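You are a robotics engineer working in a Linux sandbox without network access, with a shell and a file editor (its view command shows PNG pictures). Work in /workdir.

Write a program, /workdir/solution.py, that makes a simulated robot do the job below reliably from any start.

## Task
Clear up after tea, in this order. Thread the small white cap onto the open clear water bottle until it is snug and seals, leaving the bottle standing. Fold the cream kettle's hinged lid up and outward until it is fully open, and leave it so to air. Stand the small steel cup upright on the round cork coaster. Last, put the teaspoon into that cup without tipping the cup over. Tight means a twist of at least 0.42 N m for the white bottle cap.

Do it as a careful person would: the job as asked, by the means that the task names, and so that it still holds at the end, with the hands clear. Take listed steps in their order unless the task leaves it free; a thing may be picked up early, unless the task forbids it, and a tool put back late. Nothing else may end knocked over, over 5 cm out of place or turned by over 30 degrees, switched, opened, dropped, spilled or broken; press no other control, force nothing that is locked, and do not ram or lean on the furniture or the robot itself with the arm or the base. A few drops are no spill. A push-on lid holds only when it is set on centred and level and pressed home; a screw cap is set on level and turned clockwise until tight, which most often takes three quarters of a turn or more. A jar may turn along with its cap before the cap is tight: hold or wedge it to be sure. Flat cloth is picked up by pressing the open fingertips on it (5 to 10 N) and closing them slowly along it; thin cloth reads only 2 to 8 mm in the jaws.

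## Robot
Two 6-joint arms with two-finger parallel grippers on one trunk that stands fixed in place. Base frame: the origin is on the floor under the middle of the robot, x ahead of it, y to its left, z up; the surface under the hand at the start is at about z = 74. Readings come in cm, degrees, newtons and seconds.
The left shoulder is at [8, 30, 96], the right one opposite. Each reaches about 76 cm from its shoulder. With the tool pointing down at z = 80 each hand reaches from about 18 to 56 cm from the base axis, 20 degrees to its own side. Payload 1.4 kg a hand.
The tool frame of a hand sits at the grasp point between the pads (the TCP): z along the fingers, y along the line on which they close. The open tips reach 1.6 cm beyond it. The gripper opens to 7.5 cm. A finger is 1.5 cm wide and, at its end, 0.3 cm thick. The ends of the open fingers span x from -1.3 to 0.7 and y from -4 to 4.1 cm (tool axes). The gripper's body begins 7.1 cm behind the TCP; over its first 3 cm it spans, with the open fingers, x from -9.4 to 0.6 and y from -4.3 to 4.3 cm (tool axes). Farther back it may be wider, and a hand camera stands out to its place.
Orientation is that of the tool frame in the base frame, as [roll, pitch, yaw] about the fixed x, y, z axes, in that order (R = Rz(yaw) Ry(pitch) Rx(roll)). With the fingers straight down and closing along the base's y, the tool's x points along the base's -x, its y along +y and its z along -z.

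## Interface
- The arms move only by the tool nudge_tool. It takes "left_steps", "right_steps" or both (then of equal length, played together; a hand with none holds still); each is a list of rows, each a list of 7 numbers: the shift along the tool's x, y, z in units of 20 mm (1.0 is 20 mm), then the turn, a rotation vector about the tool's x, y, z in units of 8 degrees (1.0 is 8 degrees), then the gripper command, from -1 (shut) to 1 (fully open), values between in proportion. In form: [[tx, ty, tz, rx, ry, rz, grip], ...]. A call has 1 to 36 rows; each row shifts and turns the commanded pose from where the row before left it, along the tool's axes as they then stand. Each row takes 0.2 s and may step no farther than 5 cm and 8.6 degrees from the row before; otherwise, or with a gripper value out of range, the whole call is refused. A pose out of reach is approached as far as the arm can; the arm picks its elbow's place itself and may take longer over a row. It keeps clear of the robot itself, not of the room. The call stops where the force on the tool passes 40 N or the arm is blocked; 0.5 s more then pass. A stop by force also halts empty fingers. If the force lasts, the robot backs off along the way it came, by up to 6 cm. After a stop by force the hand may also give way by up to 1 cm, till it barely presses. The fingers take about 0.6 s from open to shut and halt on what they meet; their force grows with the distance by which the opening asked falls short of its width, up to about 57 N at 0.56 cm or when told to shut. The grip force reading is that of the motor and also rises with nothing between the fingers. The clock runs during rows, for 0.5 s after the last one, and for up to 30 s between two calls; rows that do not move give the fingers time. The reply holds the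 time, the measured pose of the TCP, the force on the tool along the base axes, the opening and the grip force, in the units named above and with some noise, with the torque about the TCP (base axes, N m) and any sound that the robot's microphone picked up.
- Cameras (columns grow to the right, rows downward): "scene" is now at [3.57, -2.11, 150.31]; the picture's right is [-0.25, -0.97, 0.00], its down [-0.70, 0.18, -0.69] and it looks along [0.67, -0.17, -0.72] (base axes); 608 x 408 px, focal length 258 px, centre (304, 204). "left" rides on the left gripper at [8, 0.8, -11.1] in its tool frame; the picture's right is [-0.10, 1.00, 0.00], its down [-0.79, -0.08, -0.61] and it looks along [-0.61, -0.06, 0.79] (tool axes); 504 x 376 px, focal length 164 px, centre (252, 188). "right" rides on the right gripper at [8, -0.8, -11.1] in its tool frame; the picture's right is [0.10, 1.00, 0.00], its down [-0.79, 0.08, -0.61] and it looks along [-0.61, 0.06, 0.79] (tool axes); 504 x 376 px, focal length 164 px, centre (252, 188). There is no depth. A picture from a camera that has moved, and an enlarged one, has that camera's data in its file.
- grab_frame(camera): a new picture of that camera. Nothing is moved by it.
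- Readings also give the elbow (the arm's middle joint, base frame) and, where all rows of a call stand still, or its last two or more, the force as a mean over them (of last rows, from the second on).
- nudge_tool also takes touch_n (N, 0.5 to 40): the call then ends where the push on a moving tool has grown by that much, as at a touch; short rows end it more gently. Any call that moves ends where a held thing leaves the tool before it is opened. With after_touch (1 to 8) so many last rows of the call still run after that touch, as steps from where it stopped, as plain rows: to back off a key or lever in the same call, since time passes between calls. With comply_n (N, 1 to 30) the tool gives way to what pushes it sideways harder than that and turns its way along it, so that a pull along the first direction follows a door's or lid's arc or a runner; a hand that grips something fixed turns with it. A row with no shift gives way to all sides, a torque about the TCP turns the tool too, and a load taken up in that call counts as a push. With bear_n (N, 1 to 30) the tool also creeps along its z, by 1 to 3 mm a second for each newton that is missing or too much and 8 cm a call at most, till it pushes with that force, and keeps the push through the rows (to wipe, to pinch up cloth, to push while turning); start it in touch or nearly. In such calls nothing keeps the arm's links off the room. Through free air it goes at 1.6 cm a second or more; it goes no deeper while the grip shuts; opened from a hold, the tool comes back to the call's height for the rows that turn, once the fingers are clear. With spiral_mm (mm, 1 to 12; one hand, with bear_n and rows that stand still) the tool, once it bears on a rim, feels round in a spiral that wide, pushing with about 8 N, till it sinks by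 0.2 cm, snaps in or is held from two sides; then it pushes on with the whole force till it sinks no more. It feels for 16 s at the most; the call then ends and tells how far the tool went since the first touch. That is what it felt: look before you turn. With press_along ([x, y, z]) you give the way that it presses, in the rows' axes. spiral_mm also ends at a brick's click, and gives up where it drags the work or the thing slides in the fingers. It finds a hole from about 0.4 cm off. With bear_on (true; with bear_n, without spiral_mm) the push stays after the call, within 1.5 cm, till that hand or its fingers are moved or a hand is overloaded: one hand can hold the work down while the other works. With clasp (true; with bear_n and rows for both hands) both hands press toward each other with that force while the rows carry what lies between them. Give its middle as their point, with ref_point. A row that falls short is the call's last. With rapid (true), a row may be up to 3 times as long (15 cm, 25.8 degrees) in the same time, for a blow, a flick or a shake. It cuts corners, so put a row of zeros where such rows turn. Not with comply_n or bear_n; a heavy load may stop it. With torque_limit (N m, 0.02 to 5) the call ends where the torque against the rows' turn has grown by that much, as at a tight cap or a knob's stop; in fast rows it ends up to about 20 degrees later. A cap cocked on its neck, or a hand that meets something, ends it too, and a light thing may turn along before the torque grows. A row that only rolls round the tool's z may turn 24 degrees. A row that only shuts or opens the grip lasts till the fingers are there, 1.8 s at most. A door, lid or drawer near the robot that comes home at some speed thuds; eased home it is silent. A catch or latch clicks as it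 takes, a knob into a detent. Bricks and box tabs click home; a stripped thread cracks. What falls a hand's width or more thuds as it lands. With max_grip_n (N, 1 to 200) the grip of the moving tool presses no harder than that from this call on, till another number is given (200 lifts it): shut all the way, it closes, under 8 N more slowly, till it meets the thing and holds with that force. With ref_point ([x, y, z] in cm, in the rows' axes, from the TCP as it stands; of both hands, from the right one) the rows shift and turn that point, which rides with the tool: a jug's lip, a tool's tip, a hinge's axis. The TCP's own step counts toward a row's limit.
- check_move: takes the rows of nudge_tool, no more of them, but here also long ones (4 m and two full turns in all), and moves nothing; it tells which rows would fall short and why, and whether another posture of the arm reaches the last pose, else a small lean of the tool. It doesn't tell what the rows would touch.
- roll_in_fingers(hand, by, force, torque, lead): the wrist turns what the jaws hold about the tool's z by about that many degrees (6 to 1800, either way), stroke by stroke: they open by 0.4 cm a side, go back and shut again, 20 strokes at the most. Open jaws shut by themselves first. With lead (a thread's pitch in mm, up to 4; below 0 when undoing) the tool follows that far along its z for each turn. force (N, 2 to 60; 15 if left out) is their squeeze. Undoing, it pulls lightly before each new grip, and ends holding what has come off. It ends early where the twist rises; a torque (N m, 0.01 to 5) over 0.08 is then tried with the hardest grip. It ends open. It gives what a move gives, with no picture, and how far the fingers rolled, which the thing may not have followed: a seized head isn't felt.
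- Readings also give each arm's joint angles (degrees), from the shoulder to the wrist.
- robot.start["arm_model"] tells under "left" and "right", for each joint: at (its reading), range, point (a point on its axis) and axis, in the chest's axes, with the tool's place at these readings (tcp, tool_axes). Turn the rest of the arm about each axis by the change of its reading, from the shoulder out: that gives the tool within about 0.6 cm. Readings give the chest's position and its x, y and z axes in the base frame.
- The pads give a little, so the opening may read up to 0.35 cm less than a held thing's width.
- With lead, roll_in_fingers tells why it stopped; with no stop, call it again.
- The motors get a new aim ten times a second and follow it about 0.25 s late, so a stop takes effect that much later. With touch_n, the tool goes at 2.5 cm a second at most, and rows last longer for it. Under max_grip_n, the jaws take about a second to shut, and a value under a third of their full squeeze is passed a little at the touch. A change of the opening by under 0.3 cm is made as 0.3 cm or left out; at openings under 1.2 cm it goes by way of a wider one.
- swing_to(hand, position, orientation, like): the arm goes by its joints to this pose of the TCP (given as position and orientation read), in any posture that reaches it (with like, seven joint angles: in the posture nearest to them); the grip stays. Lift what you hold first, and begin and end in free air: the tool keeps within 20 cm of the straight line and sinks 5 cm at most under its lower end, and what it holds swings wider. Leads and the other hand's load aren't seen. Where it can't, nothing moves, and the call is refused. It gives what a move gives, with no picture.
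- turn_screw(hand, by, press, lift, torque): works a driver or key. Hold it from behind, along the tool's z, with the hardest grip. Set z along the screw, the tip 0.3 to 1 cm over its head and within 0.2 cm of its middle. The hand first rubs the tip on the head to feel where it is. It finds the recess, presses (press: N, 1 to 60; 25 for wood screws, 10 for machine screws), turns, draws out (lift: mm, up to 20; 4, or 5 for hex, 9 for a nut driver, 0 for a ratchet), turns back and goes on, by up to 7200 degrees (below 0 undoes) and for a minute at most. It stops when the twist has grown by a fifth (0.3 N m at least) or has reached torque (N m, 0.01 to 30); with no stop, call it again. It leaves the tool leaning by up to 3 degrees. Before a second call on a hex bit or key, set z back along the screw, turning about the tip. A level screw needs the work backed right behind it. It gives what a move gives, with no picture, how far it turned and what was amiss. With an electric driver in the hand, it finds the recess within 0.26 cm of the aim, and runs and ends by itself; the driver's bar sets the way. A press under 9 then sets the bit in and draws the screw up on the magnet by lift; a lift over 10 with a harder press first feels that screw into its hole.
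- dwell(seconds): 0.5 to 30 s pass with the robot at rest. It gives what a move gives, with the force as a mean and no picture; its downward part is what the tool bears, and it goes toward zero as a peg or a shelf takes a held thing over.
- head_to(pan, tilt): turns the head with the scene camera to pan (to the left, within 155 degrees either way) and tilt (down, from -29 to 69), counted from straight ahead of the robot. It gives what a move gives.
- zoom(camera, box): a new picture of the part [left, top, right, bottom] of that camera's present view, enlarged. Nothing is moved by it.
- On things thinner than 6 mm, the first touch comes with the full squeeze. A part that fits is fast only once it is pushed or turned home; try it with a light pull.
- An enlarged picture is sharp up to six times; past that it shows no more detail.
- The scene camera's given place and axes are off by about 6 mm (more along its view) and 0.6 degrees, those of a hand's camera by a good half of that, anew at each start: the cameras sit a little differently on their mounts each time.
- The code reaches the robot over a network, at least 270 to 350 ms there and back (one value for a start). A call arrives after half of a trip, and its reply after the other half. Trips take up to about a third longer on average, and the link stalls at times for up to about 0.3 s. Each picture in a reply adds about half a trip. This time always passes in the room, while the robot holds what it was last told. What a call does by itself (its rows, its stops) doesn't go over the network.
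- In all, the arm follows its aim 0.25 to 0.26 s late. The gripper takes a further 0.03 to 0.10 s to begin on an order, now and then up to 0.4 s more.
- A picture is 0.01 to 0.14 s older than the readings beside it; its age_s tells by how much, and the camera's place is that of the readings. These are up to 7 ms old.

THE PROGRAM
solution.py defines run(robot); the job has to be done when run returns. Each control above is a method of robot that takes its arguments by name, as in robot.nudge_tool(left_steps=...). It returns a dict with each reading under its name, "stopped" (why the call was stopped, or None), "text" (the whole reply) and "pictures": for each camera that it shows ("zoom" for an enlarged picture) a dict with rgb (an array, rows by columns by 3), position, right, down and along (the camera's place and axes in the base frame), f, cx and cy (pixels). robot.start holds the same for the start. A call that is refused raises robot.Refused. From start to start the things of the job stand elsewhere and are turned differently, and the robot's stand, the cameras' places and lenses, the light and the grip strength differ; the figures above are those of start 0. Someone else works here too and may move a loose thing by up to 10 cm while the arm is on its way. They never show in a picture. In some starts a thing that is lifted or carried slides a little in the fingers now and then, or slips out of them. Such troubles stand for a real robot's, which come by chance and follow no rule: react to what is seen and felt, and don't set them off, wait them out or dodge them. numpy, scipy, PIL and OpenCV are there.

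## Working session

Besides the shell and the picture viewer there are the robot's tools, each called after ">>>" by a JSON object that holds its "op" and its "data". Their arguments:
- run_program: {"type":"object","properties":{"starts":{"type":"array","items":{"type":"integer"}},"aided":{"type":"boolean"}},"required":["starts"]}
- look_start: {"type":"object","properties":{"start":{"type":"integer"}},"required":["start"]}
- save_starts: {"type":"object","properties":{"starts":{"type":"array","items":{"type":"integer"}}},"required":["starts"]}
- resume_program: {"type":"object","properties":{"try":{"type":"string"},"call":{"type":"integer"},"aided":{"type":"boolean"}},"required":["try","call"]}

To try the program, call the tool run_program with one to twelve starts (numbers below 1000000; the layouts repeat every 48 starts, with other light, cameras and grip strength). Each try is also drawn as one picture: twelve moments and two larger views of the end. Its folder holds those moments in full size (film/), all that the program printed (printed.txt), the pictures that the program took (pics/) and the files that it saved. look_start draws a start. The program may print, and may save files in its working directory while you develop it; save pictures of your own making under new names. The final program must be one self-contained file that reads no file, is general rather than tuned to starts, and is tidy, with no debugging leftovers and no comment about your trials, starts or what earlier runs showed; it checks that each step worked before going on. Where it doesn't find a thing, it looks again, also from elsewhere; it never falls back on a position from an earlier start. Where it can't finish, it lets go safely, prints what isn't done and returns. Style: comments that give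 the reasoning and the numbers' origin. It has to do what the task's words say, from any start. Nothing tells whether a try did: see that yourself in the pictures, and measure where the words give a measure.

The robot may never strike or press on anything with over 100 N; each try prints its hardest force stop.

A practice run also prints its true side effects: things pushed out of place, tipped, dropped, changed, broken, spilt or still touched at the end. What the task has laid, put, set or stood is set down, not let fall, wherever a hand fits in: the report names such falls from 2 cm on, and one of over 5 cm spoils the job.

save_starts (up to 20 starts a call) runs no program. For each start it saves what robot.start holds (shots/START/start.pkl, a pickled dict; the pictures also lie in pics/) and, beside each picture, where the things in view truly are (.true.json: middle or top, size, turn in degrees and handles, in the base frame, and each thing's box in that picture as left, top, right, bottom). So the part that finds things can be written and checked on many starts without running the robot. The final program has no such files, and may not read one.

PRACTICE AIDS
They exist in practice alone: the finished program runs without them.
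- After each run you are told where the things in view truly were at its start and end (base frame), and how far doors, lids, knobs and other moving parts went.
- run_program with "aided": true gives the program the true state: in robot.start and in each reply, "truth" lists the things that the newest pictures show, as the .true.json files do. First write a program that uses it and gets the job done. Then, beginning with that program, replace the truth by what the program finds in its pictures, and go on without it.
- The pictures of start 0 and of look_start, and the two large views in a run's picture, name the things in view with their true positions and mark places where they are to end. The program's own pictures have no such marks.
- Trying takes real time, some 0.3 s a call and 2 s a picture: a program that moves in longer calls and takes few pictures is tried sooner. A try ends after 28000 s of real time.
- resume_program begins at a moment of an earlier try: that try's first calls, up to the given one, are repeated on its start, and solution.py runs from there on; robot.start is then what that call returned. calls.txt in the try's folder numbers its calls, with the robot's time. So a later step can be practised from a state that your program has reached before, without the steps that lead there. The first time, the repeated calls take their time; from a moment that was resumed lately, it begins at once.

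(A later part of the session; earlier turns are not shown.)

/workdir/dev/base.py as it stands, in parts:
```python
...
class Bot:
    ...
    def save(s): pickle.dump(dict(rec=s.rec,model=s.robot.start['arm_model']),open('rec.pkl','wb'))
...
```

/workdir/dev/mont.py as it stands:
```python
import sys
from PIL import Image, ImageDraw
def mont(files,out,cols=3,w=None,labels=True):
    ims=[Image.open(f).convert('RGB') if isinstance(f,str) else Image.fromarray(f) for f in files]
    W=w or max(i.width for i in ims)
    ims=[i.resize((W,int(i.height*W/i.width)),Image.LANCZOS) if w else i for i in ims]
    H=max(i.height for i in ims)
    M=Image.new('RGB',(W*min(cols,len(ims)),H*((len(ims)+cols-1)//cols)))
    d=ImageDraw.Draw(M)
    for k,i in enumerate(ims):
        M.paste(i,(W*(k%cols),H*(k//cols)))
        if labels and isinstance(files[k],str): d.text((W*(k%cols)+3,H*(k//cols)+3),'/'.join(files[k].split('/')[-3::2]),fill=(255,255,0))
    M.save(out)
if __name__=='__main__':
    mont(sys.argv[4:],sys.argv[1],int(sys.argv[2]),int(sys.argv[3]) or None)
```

```bash
cd /workdir && cat dev/dry.py; cat dev/src/90_debug.py; cat dev/sum.sh dev/calls.sh dev/ed.py dev/build.sh
```

```text
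"""kinematic dry run of the whole job: dry.py first last seeds [move]; lists the least room of each move from each obstacle"""
exec(open('/workdir/dev/fake.py').read())
import collections, multiprocessing as mp
LINES=''.join(open(_f).read() for _f in sorted(glob.glob('/workdir/dev/src/[0-8]*.py'))).split('\n')
REC=[]; PLANS=[]
def log(*a):
    if a and (str(a[0]).endswith('plan') or a[0] in ('hold','take the knob','hold the kettle down','prop the lid','push the lid up')): PLANS.append(a)
SKIP=('follow','_follow','slide','glide','reach','travel','withdraw','let_go','<listcomp>','<genexpr>')
def where():
    f=sys._getframe(2)
    while f.f_code.co_name in SKIP: f=f.f_back
    g=f.f_back
    while g.f_code.co_name.startswith('<'): g=g.f_back
    return (g.f_code.co_name[:9]+'>' if f.f_code.co_name in ('take','set_down','park') else '')+f.f_code.co_name+': '+LINES[f.f_lineno-1].strip()[:60]
def _follow(self,way,push=None,**o):
    qs=np.vstack([self.q]+[np.asarray(q) for q in way]); qs=np.vstack([np.linspace(a,b,3)[1:] for a,b in zip(qs,qs[1:])])
    m,r=self.balls(qs); i=np.arange(len(r)); fin=(i<FINGER_COUNT)|((i>=20)&(i<len(r)-12))
    gaps={n:gap_to_posts(m,t.posts()) for n,t in self.rig.things.items()}
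    if getattr(self.rig,'ajar',False):
        k=self.rig.things['kettle']; pts=lid_frame(k,30).at(np.vstack([LID_PLATE,0.5*LID_PLATE+[-3,0,0],[KNOB-HINGE]]))
        gaps['ajar lid']=cdist(m.reshape(-1,3),pts).min(-1).reshape(m.shape[:-1])-0.5
    gaps['table']=m[...,2]-TABLE; gaps['trunk']=gap_to_trunk(m); gaps['arm']=gap_to_balls(m,*self.rig.arms[OTHER[self.hand]].balls())+1
    w=where()
    for n,g in gaps.items():
        g=g-r
        REC.append((w,n,float(g[:,fin].min()),float(g[:,~fin].min())))
    REC.append((w,'slack',9.,float(self.slack(qs).min())))
    put(self.rig,self.hand,forward(self.hand,qs[-1]),self.gap); self.command=self.read
Arm.follow=_follow
Arm.rest=lambda self:None
def _jaws(self,gap,squeeze=None):
    if squeeze:
        f=sys._getframe(1); n=f.f_code.co_name
        gap={'hold_bottle':6.4,'stroke':4.2,'lift_lid':2.2}.get(n) or {'cap':4.2}.get(f.f_locals['name'],0.6)
    self.rig.readings[self.hand+'_finger_gap']=gap
Arm.jaws=_jaws
Arm.torque=property(lambda self:np.array([0,0,0.9*(self.rig.cap_turn>420)]))
Rig.look=lambda self,name,camera='scene',guess=None,**k:Thing(self.things[name].shape,self.things[name].pose,1,1)
Rig.sight=Rig.picture=Rig.call=lambda *a,**k:None
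def see_load(rig,arm): pass
def see_lid(rig): return 0
def is_in_cup(rig): return False
def tug_lid(arm,helper,knob,spout):
    helper.slide(spout.shifted(0.8*UP)); return True
_lift=lift_lid
def lift_lid(rig,*a):
    _lift(rig,*a); rig.ajar=True
_under=on_underside
def on_underside(kettle,*a):
    if sys._getframe(1).f_code.co_name=='<listcomp>' and sys._getframe(2).f_code.co_name=='open_kettle' or sys._getframe(1).f_code.co_name=='open_kettle': RIG[0].ajar=False
    return _under(kettle,*a)
RIG=[None]
def one(job):
    s,seed,move=job; REC.clear(); PLANS.clear(); rnd=np.random.default_rng(1000*s+seed)
    rig=RIG[0]=fake(s); rig.whole['scene'].pose=Pose([3.5,0,150],rig.whole['scene'].pose.R)
    for h,a in rig.arms.items():
        a.errors=ERROR_USUAL+0.8*ERROR_SPREAD*rnd.normal(size=18).clip(-1.6,1.6)*(seed>0)
        put(rig,h,forward(h,a.joints(Pose([27,38*SIDE[h],97],aim(15*SIDE[h])))))
    k=rig.things['kettle']; k.pose=k.pose.swung(k.p,about(2,rnd.normal()*3*(seed>0)))
    if move:
        n=rnd.choice(move); t=rig.things[n]
        others=[p for m,o in rig.things.items() if m!=n for p in o.posts()]
        for _ in range(100):
            new=Thing(t.shape,t.pose.shifted(rnd.uniform(5,10)*level(rnd.uniform(0,360))),1,1)
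            if all(np.hypot(x-a,y-b)>r+c+2 for x,y,r,_ in new.posts() for a,b,c,_ in others): rig.things[n]=new; break
    fails=[]; t0=time.time()
    for st in STEPS:
        try:
            clear_hands(rig); st.do(rig); rig.survey()
        except Setback as e: fails.append(f'{st.name[:12]}: {e}')
        for t in rig.things.values(): t.fit=t.shown=1
        rig.ajar=False
    try: clear_hands(rig)
    except Setback as e: fails.append(f'end: {e}')
    best={}
    for w,n,a,b in REC:
        o=best.get((w,n),(99,99)); best[w,n]=(min(o[0],a),min(o[1],b))
    return job,best,fails,list(PLANS),time.time()-t0
TARGET={'hold_bottle':['bottle'],'set_cap_o':['cap','table','bottle'],'feel_onto':['bottle'],'stroke':['bottle'],'cap_bottle':['bottle'],'lift_lid':['kettle'],'tug_lid':['kettle'],'open_kettle':['kettle','ajar lid'],
        'stand_cup':['cup','coaster','table'],'put_spoon':['spoon','cup','table','coaster'],'clear_han':['bottle']}
if __name__=='__main__':
    a,b,n=map(int,sys.argv[1:4]); move=sys.argv[4].split(',') if len(sys.argv)>4 else None
    jobs=[(s,k,move) for s in range(a,b+1) for k in range(n)]
    with mp.Pool(2) as P: R=P.map(one,jobs,chunksize=2)
    pickle.dump(R,open('/tmp/dry.pkl','wb'))
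    T=collections.defaultdict(list)
    for job,best,fails,_,_ in R:
        if fails: print(job[:2],fails)
        for (w,n),(f,body) in best.items():
            target=any(w.startswith(k) and n in v for k,v in TARGET.items())
            T[w,n].append((body if target else min(f,body),job[0],job[1]))
    for (w,n),v in T.items():
        v.sort(); low=[x for x in v if x[0]<0.3]
        if low: print(f'{w:80s} {n:8s} {len(low):3d}/{len(v)} ',' '.join(f'{x[0]:.1f}@{x[1]}.{x[2]}' for x in v[:4]))
    print('mean time',np.mean([r[4] for r in R]))

# ---- dev only
import pickle as _pk, time as _time
_LOG = open('log.txt', 'w'); _REC = []; _TRUTH = {}; _STATE = {'n': 0, 'rig': None}
np.set_printoptions(suppress=True, linewidth=170, precision=2)
def log(*a): print(*[round(float(x), 2) if isinstance(x, (float, np.floating)) else x for x in a], file=_LOG, flush=True)
_call, _picture, _init = Rig.call, Rig.picture, Rig.__init__
def _dinit(self, robot):
    _STATE['rig'] = self
    for t in robot.start.get('truth', []): _TRUTH[t['name']] = t
    _init(self, robot)
def _dcall(self, name, **k):
    r = _call(self, name, **k); _STATE['n'] += 1
    for t in r.get('truth', []): _TRUTH[t['name']] = t
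    if 'left_position' in r:
        for h in ('left', 'right'):
            if h + '_steps' in k or k.get('hand') == h:
                extra = '|'.join(l for l in r['text'].split('\n') if not l.startswith(('left_', 'right_', 'chest', 'head', 'time', 'left joints', 'right joints')))
                P = self.arms[h].pose
                log(f"  #{_STATE['n']} {r['time_s']} {h[0]} n={len(k.get(h + '_steps', []))}", P.p, 'F', r[h + '_force'], 'T', r[h + '_ft_torque'], 'g', r[h + '_finger_gap'], r[h + '_finger_force'], {a: b for a, b in k.items() if not a.endswith('_steps')} or '', extra[:330])
    return r
def _dpicture(self, camera, box=None):
    v = _picture(self, camera, box)
    import sys
    fr = sys._getframe(1); names = []
    while fr and len(names) < 6: names.append(fr.f_code.co_name); fr = fr.f_back
    _close()
    _REC.append(dict(n=_STATE['n'], cam=camera, view=v, by=names, truth=dict(_TRUTH), zoom=box is not None,
                     arms={h: (a.pose.p, a.pose.R, a.gap, a.q) for h, a in self.arms.items()}))
    return v
def _close():
    if _REC and 'view' in _REC[-1]:
        d = _REC[-1]; v = d.pop('view')
        d.update(f=v.f, centre=v.centre, pose=(v.pose.p, v.pose.R), given=(v.given.p, v.given.R), wood=v.wood_tint, seen=cv2.imencode('.png', np.uint8(v.seen))[1])
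Rig.call, Rig.picture, Rig.__init__ = _dcall, _dpicture, _dinit
_fitted=Thing.fitted
def _dfitted(self,v,*a,**k):
    t=_fitted(self,v,*a,**k); d=_REC[-1]
    if d.get('view') is v and t.fit > d.get('fit', -1) + 0.1:
        p,n,o,_=t.edges(v,0.25,k.get('any_edge',False) or t.shape.any_edge); d['draw']=(v.project(p),v.project((p+n*o[:,None])[o<9])); d['note']=f'{t.fit:.2f} {t.shown:.2f}'; d['thing']=(t.p,t.pose.R); d['fit']=t.fit; d['guess']=(self.p,self.pose.R)
        d['name']=[n for n,s in SHAPES.items() if s is t.shape or (n=='kettle' and t.shape in (OPEN_KETTLE,KETTLE)) or (n=='spoon' and t.shape is LEANING_SPOON) or (n=='bottle' and t.shape is CAPPED_BOTTLE)][0]
    return t
Thing.fitted=_dfitted
def dump():
    _close(); rig = _STATE['rig']
    _pk.dump(dict(rec=_REC, errors={h: a.errors for h, a in rig.arms.items()}, head=rig.head_error, chart=rig.chart and [np.float16(c) for c in rig.chart]), open('rec.pkl', 'wb'))
def tr(*names): return ' '.join(f"{n}:{_TRUTH[n]['centre']} y{_TRUTH[n].get('yaw')} t{_TRUTH[n].get('tilt')}" for n in names if n in _TRUTH)
NAMES={'kettle':'kettle','bottle':'water bottle','coaster':'coaster','cup':'steel cup','spoon':'teaspoon','cap':'white bottle cap'}
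_run = run
def run(robot):
    try: _run(robot)
    finally: dump()
#!/bin/bash
# sum.sh RUNPREFIX : one compact block per start
for d in /workdir/runs/$1*; do f=$d/log.txt; echo "== $(basename $d)"
grep -h "^hold\|^cap \|^hand sees\|^seat" $f | sed 's/water bottle:.*//' | tr '\n' '|' | tr -s ' '; echo
grep -h "^stroke" $f | awk '{printf "%s/%s ", $3*-$2, $4}'; grep -h "^tug" $f | tail -1 | cut -c1-30 | tr '\n' ' '; grep -h "^lid" $f | awk '{printf "L%s/%s ", $2, $3}'; echo
grep -h "^SETBACK\|plan " $f | tr '\n' '|' | cut -c1-700; echo
done
#!/bin/bash
# calls.sh RUN : compact list of calls with durations
awk '{d=$2-p; p=$2; t=substr($4,1,2); printf "%s:%s%.1f ", $1, (t=="nu"?"":t), d; if ($1%20==0) printf "(%ss)\n", $2}' /workdir/runs/$1*/calls.txt; echo
def sub(f,a,b,n=1):
    s=open('/workdir/dev/src/'+f).read(); assert s.count(a)==n,(f,a,s.count(a)); open('/workdir/dev/src/'+f,'w').write(s.replace(a,b))
#!/bin/bash
# build.sh final | build.sh extra.py...
cd /workdir
if [ "$1" = final ]; then cat dev/src/[0-8]*.py | grep -v '^ *log(' | grep -v '# dev$' > solution.py; else cat dev/src/*.py "$@" > solution.py; fi
python3 -m py_compile solution.py && wc -l solution.py
```

```bash
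cd /workdir && ls runs/075_start480* && cat runs/075_start480*/printed.txt && dev/calls.sh 075_start480 | head -20; ls runs/075_start480*/pics | head -120 | tr '\n' ' '
```

```text
calls.txt
film
film.png
pics
printed.txt
solution.py
Setback: the cap isn't on the neck.
Setback: the cap isn't to be seen.
All is done.
1:2.1 2:2.3 3:2.2 4:2.2 5:he1.3 6:gr0.3 7:zo0.5 8:zo0.4 9:gr0.5 10:3.4 11:gr0.3 12:3.8 13:gr0.3 14:2.5 15:1.0 16:gr0.3 17:2.6 18:gr0.3 19:2.7 20:gr0.3 (29.3s)
21:5.2 22:gr0.3 23:3.0 24:gr0.3 25:2.8 26:gr0.3 27:3.7 28:gr0.3 29:2.8 30:gr0.2 31:2.4 32:gr0.4 33:2.7 34:gr0.3 35:5.4 36:gr0.3 37:3.2 38:zo0.5 39:zo0.6 40:zo0.5 (64.5s)
41:zo0.6 42:zo0.6 43:zo0.4 44:zo0.5 45:zo0.5 46:zo0.5 47:zo0.5 48:zo4.1 49:zo0.4 50:zo0.5 51:zo0.5 52:zo0.4 53:zo0.5 54:zo0.5 55:zo0.4 56:zo0.5 57:2.7 58:5.2 59:zo0.3 60:1.4 (85.5s)
61:1.0 62:gr0.3 63:zo0.5 64:zo0.4 65:1.2 66:1.1 67:2.2 68:1.7 69:zo0.3 70:1.3 71:5.0 72:gr0.4 73:zo0.5 74:1.6 75:gr0.3 76:zo0.5 77:2.0 78:1.6 79:1.6 80:zo0.3 (109.3s)
81:3.5 82:zo0.3 83:1.3 84:1.0 85:1.4 86:1.7 87:1.3 88:1.0 89:1.2 90:1.4 91:1.1 92:1.0 93:1.6 94:1.6 95:1.4 96:1.4 97:1.5 98:1.4 99:1.4 100:1.4 (137.2s)
101:1.5 102:1.6 103:1.4 104:1.4 105:1.4 106:1.3 107:1.0 108:1.0 109:4.6 110:1.0 111:1.4 112:1.6 113:1.5 114:1.4 115:1.4 116:1.5 117:1.4 118:1.4 119:1.4 120:1.4 (167.8s)
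121:1.4 122:1.5 123:1.6 124:1.4 125:1.2 126:1.2 127:4.6 128:1.0 129:1.5 130:1.6 131:1.4 132:1.4 133:1.4 134:1.4 135:1.4 136:1.6 137:1.4 138:1.4 139:1.5 140:1.4 (199.1s)
141:1.4 142:1.4 143:1.0 144:1.2 145:4.6 146:1.0 147:1.7 148:1.6 149:1.4 150:1.4 151:1.4 152:1.4 153:1.4 154:1.4 155:1.6 156:1.4 157:1.5 158:1.4 159:1.5 160:1.4 (230.2s)
161:1.0 162:1.2 163:4.7 164:1.0 165:1.0 166:1.0 167:1.4 168:1.7 169:1.5 170:1.2 171:1.2 172:1.2 173:1.1 174:1.0 175:1.2 176:1.8 177:1.0 178:1.0 179:1.0 180:1.0 (257.4s)
181:dw1.3 182:sw1.0 183:1.0 184:1.0 185:1.0 186:1.1 187:dw1.3 188:sw1.0 189:2.2 190:dw1.8 191:zo0.4 192:zo0.5 193:zo0.5 194:zo0.4 195:zo0.5 196:1.2 197:1.2 198:2.2 199:1.0 200:1.2 (279.2s)
201:2.6 202:4.8 203:6.2 204:zo0.4 205:zo0.4 206:zo0.5 207:zo0.5 208:zo0.4 209:zo0.5 210:zo0.4 211:zo0.5 212:zo0.5 213:2.6 214:gr0.3 215:gr0.6 216:zo0.5 217:zo0.4 218:zo0.5 219:2.9 220:2.4 (307.1s)
221:gr0.3 222:gr0.5 223:zo0.5 224:zo0.5 225:zo0.4 226:2.8 227:4.6 228:gr0.3 229:gr0.6 230:zo0.5 231:zo0.4 232:zo0.5 233:4.9 234:4.7 235:gr0.3 236:gr0.6 237:zo0.4 238:4.8 239:2.8 240:gr0.4 (337.9s)
241:gr0.6 242:zo0.5 243:zo0.5 244:zo0.5 245:2.9 246:3.0 247:gr0.3 248:gr0.7 249:zo0.5 250:zo0.4 251:zo0.5 252:3.0 253:dw1.8 254:zo0.3 255:zo0.5 256:zo0.4 257:zo0.5 258:zo0.5 259:zo0.4 260:zo0.5 (356.2s)
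261:zo0.5 262:zo0.4 263:zo0.5 264:2.0 265:6.3 266:zo0.3 267:1.6 268:gr0.3 269:zo0.4 270:zo0.5 271:1.2 272:1.0 273:2.2 274:1.7 275:zo0.3 276:1.8 277:5.2 278:1.3 279:1.0 280:1.4 (386.1s)
281:1.6 282:1.0 283:1.2 284:3.0 285:1.2 286:1.0 287:1.4 288:1.6 289:1.0 290:1.2 291:2.3 292:1.0 293:1.2 294:2.2 295:4.9 296:6.6 297:zo0.4 298:zo0.4 299:zo0.5 300:zo0.5 (420.3s)
301:zo0.5 302:zo0.4 303:zo0.6 304:zo0.4 305:1.5 306:5.1 307:zo0.3 308:2.5 309:1.3 310:2.4 311:7.4 312:2.4 313:1.6 314:2.2 315:1.3 316:2.2 317:1.2 318:2.2 319:1.2 320:2.2 (459.2s)
321:1.2 322:2.2 323:1.3 324:2.2 325:1.3 326:2.2 327:1.4 328:2.2 329:1.1 330:2.2 331:3.2 332:1.1 333:2.0 334:1.6 335:2.4 336:1.2 337:1.4 338:2.5 339:1.4 340:2.1 (495.4s)
341:2.8 342:2.2 343:4.2 344:2.2 345:5.6 346:5.2 347:zo0.3 348:zo0.4 349:zo0.5 350:zo0.5 351:zo0.4 352:zo0.5 353:2.6 354:2.8 355:gr0.3 356:zo0.6 357:1.6 358:gr0.3 359:zo0.6 360:2.0 (531.0s)
361:2.2 362:1.7 363:zo0.2 364:4.1 365:gr0.3 366:zo0.6 367:zo0.4 368:1.4 369:1.9 370:1.0 371:1.2 372:2.4 373:gr0.3 374:zo0.6 375:4.0 376:zo0.3 377:zo0.5 378:zo0.4 379:zo0.5 380:zo0.5 (555.5s)
381:zo0.4 382:1.4 383:5.6 384:gr0.3 385:zo0.6 386:1.6 387:gr0.3 388:zo0.5 389:2.0 390:1.2 391:2.2 392:1.6 393:zo0.4 394:4.9 395:gr0.3 396:zo0.6 397:zo0.5 398:zo0.4 399:2.2 400:2.4 (584.9s)
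000_left.json 000_left.png 000_right.json 000_right.png 000_scene.json 000_scene.png 007_scene.json 007_scene.png 008_zoom.json 008_zoom.png 009_zoom.json 009_zoom.png 010_left.json 010_left.png 012_left.json 012_left.png 015_left.json 015_left.png 019_left.json 019_left.png 021_left.json 021_left.png 024_left.json 024_left.png 027_left.json 027_left.png 029_right.json 029_right.png 032_right.json 032_right.png 034_right.json 034_right.png 037_right.json 037_right.png 039_right.json 039_right.png 042_right.json 042_right.png 045_right.json 045_right.png 047_zoom.json 047_zoom.png 048_zoom.json 048_zoom.png 049_zoom.json 049_zoom.png 051_zoom.json 051_zoom.png 052_zoom.json 052_zoom.png 053_zoom.json 053_zoom.png 054_zoom.json 054_zoom.png 055_zoom.json 055_zoom.png 056_zoom.json 056_zoom.png 057_zoom.json 057_zoom.png 058_zoom.json 058_zoom.png 060_zoom.json 060_zoom.png 061_zoom.json 061_zoom.png 062_zoom.json 062_zoom.png 063_zoom.json 063_zoom.png 064_zoom.json 064_zoom.png 065_zoom.json 065_zoom.png 066_zoom.json 066_zoom.png 067_zoom.json 067_zoom.png 072_zoom.json 072_zoom.png 075_right.json 075_right.png 076_zoom.json 076_zoom.png 077_zoom.json 077_zoom.png 084_zoom.json 084_zoom.png 088_left.json 088_left.png 089_zoom.json 089_zoom.png 091_left.json 091_left.png 092_zoom.json 092_zoom.png 097_zoom.json 097_zoom.png 099_zoom.json 099_zoom.png 224_zoom.json 224_zoom.png 225_zoom.json 225_zoom.png 226_zoom.json 226_zoom.png 227_zoom.json 227_zoom.png 228_zoom.json 228_zoom.png 239_zoom.json 239_zoom.png 240_zoom.json 240_zoom.png 241_zoom.json 241_zoom.png 242_zoom.json 242_zoom.png 243_zoom.json 243_zoom.png 
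```

```bash
cd /workdir && sed -n '83,90p;160,192p' runs/075_start480*/calls.txt | cut -c1-260; ls runs/075_start480*/film; ls dev/*.py | tr '\n' ' '; cat runs/077*/solution.py | tail -30
```

```text
83 114.4 s nudge_tool
84 115.4 s nudge_tool
85 116.8 s nudge_tool
86 118.5 s nudge_tool
87 119.8 s nudge_tool
88 120.8 s nudge_tool
89 122.0 s nudge_tool
90 123.4 s nudge_tool
160 230.2 s nudge_tool
161 231.2 s nudge_tool
162 232.4 s nudge_tool
163 237.1 s nudge_tool
164 238.1 s nudge_tool
165 239.1 s nudge_tool
166 240.1 s nudge_tool
167 241.5 s nudge_tool
168 243.2 s nudge_tool
169 244.7 s nudge_tool
170 245.9 s nudge_tool
171 247.1 s nudge_tool
172 248.3 s nudge_tool
173 249.4 s nudge_tool
174 250.4 s nudge_tool
175 251.6 s nudge_tool
176 253.4 s nudge_tool
177 254.4 s nudge_tool
178 255.4 s nudge_tool
179 256.4 s nudge_tool
180 257.4 s nudge_tool
181 258.7 s dwell
182 259.7 s swing_to
183 260.7 s nudge_tool
184 261.7 s nudge_tool
185 262.7 s nudge_tool
186 263.8 s nudge_tool
187 265.1 s dwell
188 266.1 s swing_to
189 268.3 s nudge_tool
190 270.1 s dwell
191 270.5 s zoom
192 271.0 s zoom
00_0s.png
01_22s.png
02_59s.png
03_84s.png
04_107s.png
05_152s.png
06_190s.png
07_264s.png
08_329s.png
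09_407s.png
10_563s.png
11_602s.png
dev/an1.py dev/an2.py dev/an3.py dev/ba.py dev/base.py dev/bench.py dev/col.py dev/dry.py dev/e1.py dev/e10.py dev/e2.py dev/e3.py dev/e30.py dev/e4.py dev/e5.py dev/e6.py dev/e7.py dev/e8.py dev/e9.py dev/ed.py dev/fake.py dev/final_v10.py dev/final_v13.py dev/final_v14.py dev/final_v15.py dev/fits.py dev/lib.py dev/lint.py dev/mkset.py dev/mont.py dev/pick.py dev/reg.py dev/sh.py dev/t1.py dev/t10.py dev/t11.py dev/t12.py dev/t13.py dev/t14.py dev/t15.py dev/t16.py dev/t17.py dev/t18.py dev/t2.py dev/t3.py dev/t30.py dev/t31.py dev/t32.py dev/t33.py dev/t34.py dev/t35.py dev/t36.py dev/t37.py dev/t4.py dev/t40.py dev/t41.py dev/t42.py dev/t43.py dev/t44.py dev/t45.py dev/t46.py dev/t47.py dev/t48.py dev/t49.py dev/t5.py dev/t50.py dev/t6.py dev/t60.py dev/t61.py dev/t62.py dev/t63.py dev/t64.py dev/t65.py dev/t66.py dev/t67.py dev/t68.py dev/t69.py dev/t7.py dev/t70.py dev/t71.py dev/t72.py dev/t8.py dev/t9.py dev/tab.py dev/x40.py dev/x41.py dev/x42.py dev/x43.py dev/x44.py dev/x50.py dev/x51.py dev/x52.py dev/x53.py dev/x54.py dev/x55.py dev/x56.py dev/x57.py dev/x58.py from PIL import Image
def run(robot):
    s = robot.start
    print({k: s[k] for k in s if k.startswith(("left", "right")) and not k.endswith(("torque", "finger_force", "elbow"))}, s["text"].split("\n")[-1])
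    r = robot.zoom(camera="scene", box=[190, 70, 390, 220]); Image.fromarray(r["pictures"]["zoom"]["rgb"]).save("x_scene.png")
    print([(t["name"], t["centre"], t.get("tilt")) for t in r.get("truth", []) if t["name"] in ("water bottle", "kettle", "kettle lid")])
    for c in ("left", "right"):
        Image.fromarray(robot.grab_frame(camera=c)["pictures"][c]["rgb"]).save(f"x_{c}.png")
```

View /workdir/runs/075_start480/film.png

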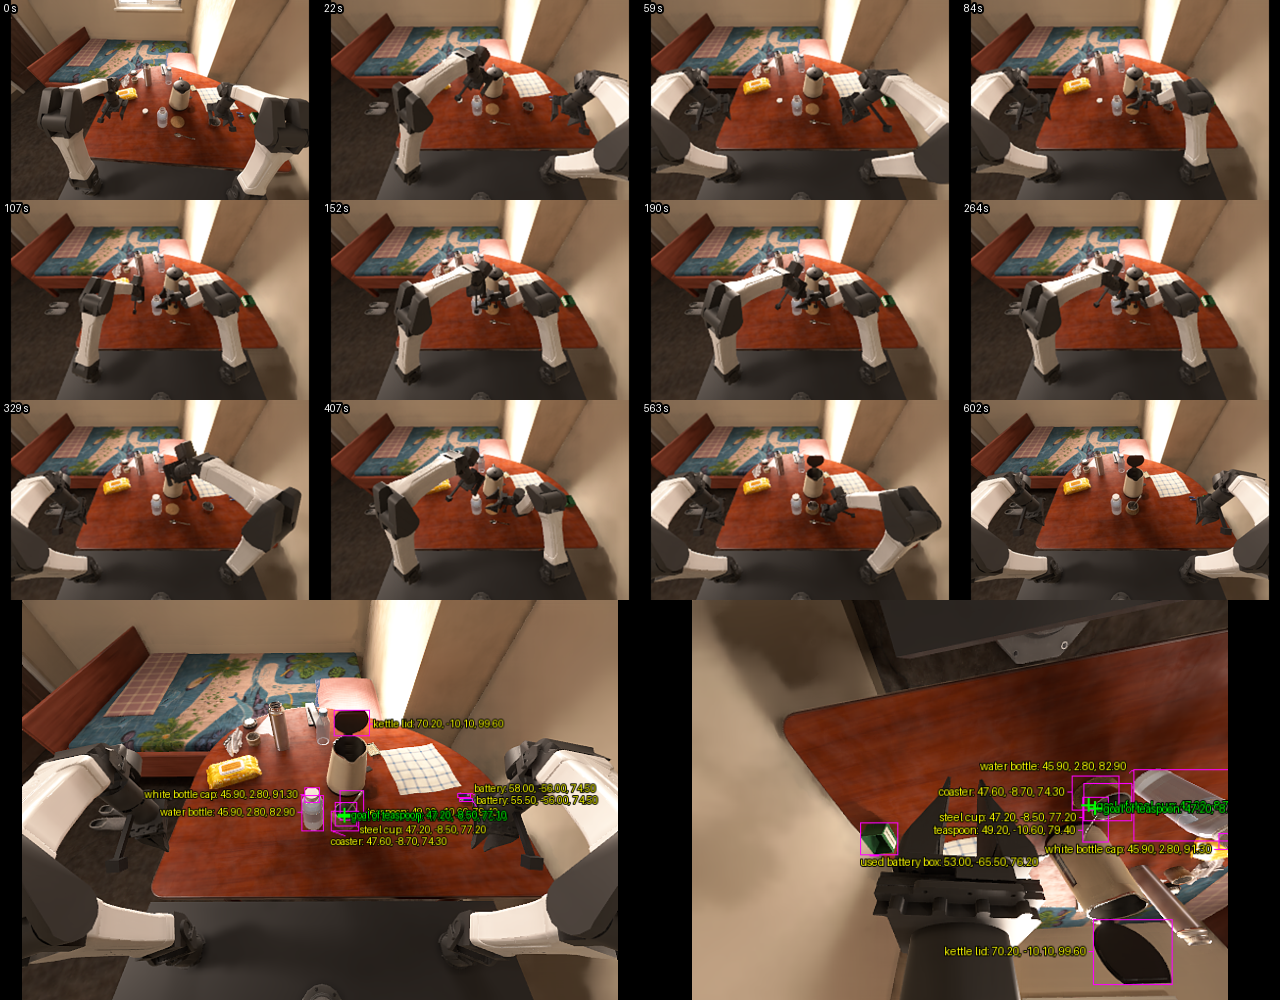

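```bash
cd /workdir && cat > solution.py <<'EOF'
from PIL import Image
def run(robot):
    s = robot.start
    print({k: s[k] for k in s if k.startswith(("left", "right")) and not k.endswith(("finger_force", "elbow"))}, s["text"].split("\n")[-1])
    r = robot.zoom(camera="scene", box=[260, 160, 360, 230]); Image.fromarray(r["pictures"]["zoom"]["rgb"]).save("x_scene.png")
    print([(t["name"], t["centre"], t.get("tilt"), t.get("yaw")) for t in r.get("truth", []) if t["name"] in ("water bottle", "white bottle cap")])
    for c in ("left", "right"):
        r = robot.grab_frame(camera=c)
        Image.fromarray(r["pictures"][c]["rgb"]).save(f"x_{c}.png")
        print([(t["name"], t["centre"], t.get("tilt"), t.get("yaw")) for t in r.get("truth", []) if t["name"] in ("water bottle", "white bottle cap")])
EOF
sed -n '163,192p' runs/075_start480*/calls.txt | awk '{print $1,$2}' | tr '\n' ';'
```

```text
163 237.1;164 238.1;165 239.1;166 240.1;167 241.5;168 243.2;169 244.7;170 245.9;171 247.1;172 248.3;173 249.4;174 250.4;175 251.6;176 253.4;177 254.4;178 255.4;179 256.4;180 257.4;181 258.7;182 259.7;183 260.7;184 261.7;185 262.7;186 263.8;187 265.1;188 266.1;189 268.3;190 270.1;191 270.5;192 271.0;
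```

>>> {"op": "resume_program", "data": {"try": "075_start480", "call": 189, "aided": true}}

```text
start 480: the program ran to its end; ended at 270 s after 3 calls; force stops 0; side effects: water bottle is still touched; picture: runs/079_start480/film.png
truly, at the start (base frame, cm): water bottle middle [45.2, 2.3, 82.9], turned 82.0 degrees; kettle lid middle [65.2, -9.9, 93.9], turned to -0.0 degrees (shut 0.0, open 82.0); steel cup middle [46.9, -33.3, 76.6], turned 36.0 degrees; coaster middle [47.6, -8.7, 74.3], turned 169.0 degrees; teaspoon middle [36.5, -13.0, 74.7], turned 81.0 degrees; white bottle cap middle [54.9, 16.0, 74.8], turned -180.0 degrees; wipe pack lid middle [69.5, 36.5, 79.0], turned to -0.0 degrees (shut 0.0, open 150.0); wet wipe pack middle [69.5, 36.5, 76.6], turned 112.0 degrees; battery middle [55.5, -56.0, 74.5], turned 90.0 degrees; kettle switch middle [70.4, -19.7, 76.2], turned to -0.0 degrees (shut 0.0, open 14.0); battery middle [58.0, -56.0, 74.5], turned -100.0 degrees; kettle middle [68.0, -10.0, 83.8], turned 0.0 degrees; drying cloth middle [72.9, -42.2, 74.1], its own corners [[83.5, -26.3, 74.2], [57.9, -31.3, 74.5], [62.7, -57.2, 74.1], [88.2, -52.1, 74.3]], 100% lying open; used battery box middle [53.0, -65.5, 76.2], turned -180.0 degrees
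truly, at the end (base frame, cm): water bottle middle [45.7, 2.7, 83.0], turned 79.0 degrees; kettle lid middle [65.2, -9.9, 93.9], turned to -0.0 degrees (shut 0.0, open 82.0); steel cup middle [46.9, -33.3, 76.6], turned 36.0 degrees; coaster middle [47.6, -8.7, 74.3], turned 169.0 degrees; teaspoon middle [36.5, -13.0, 74.7], turned 81.0 degrees; white bottle cap middle [45.8, 2.7, 91.3], turned 90.0 degrees; kettle middle [68.0, -10.0, 83.8], turned 0.0 degrees; wipe pack lid middle [69.5, 36.5, 79.0], turned to -0.0 degrees (shut 0.0, open 150.0); wet wipe pack middle [69.5, 36.5, 76.6], turned 112.0 degrees; steel flask middle [87.0, 17.9, 84.6], turned 60.0 degrees; blue bottle cap middle [90.4, -1.1, 89.8], turned 180.0 degrees; frosted bottle middle [90.4, -1.1, 82.1], turned -180.0 degrees
truly, parts that move: kettle lid turns from 0 (shut) to 82 (open) degrees: -0 at the start, -0 to -0 on the way, -0 at the end; wipe pack lid turns from 0 (shut) to 150 (open) degrees: -0 at the start, -0 to -0 on the way, -0 at the end; kettle switch turns from 0 (shut) to 14 (open) degrees: -0 at the start, -0 to -0 on the way, -0 at the end
{'left_position': [44.88, 3.13, 93.46], 'left_orientation': [-175.6, 28.8, 144.4], 'left_force': [2.0, -0.8, 0.2], 'left_mean force': [-1.04, 0.33, -0.06], 'left_ft_torque': [0.01, -0.01, -0.02], 'left_finger_gap': 0.0, 'left_joint angles': [32.9, 28.3, 0.0, 81.4, 41.7, 84.3, -2.4], 'right_position': [46.7, 2.21, 85.06], 'right_orientation': [175.8, 84.4, -89.9], 'right_force': [-0.6, -0.5, 0.9], 'right_mean force': [-0.21, -0.11, 0.96], 'right_ft_torque': [-0.08, 0.05, -0.08], 'right_finger_gap': 6.4, 'right_joint angles': [21.0, 49.7, 0.0, 105.2, -46.0, 17.6, -17.6], "left joints allow a turn about the tool's z of": [120.0, -120.0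]} head pan, tilt: [-0.1, 55.0]
[('water bottle', [45.7, 2.7, 83.0], 1, 79.0), ('white bottle cap', [45.8, 2.7, 91.3], 1, 90.0)]
[('water bottle', [45.7, 2.7, 83.0], 1, 79.0), ('white bottle cap', [45.8, 2.7, 91.3], 1, 90.0)]
[('water bottle', [45.7, 2.7, 83.0], 1, 79.0), ('white bottle cap', [45.8, 2.7, 91.3], 1, 90.0)]
```

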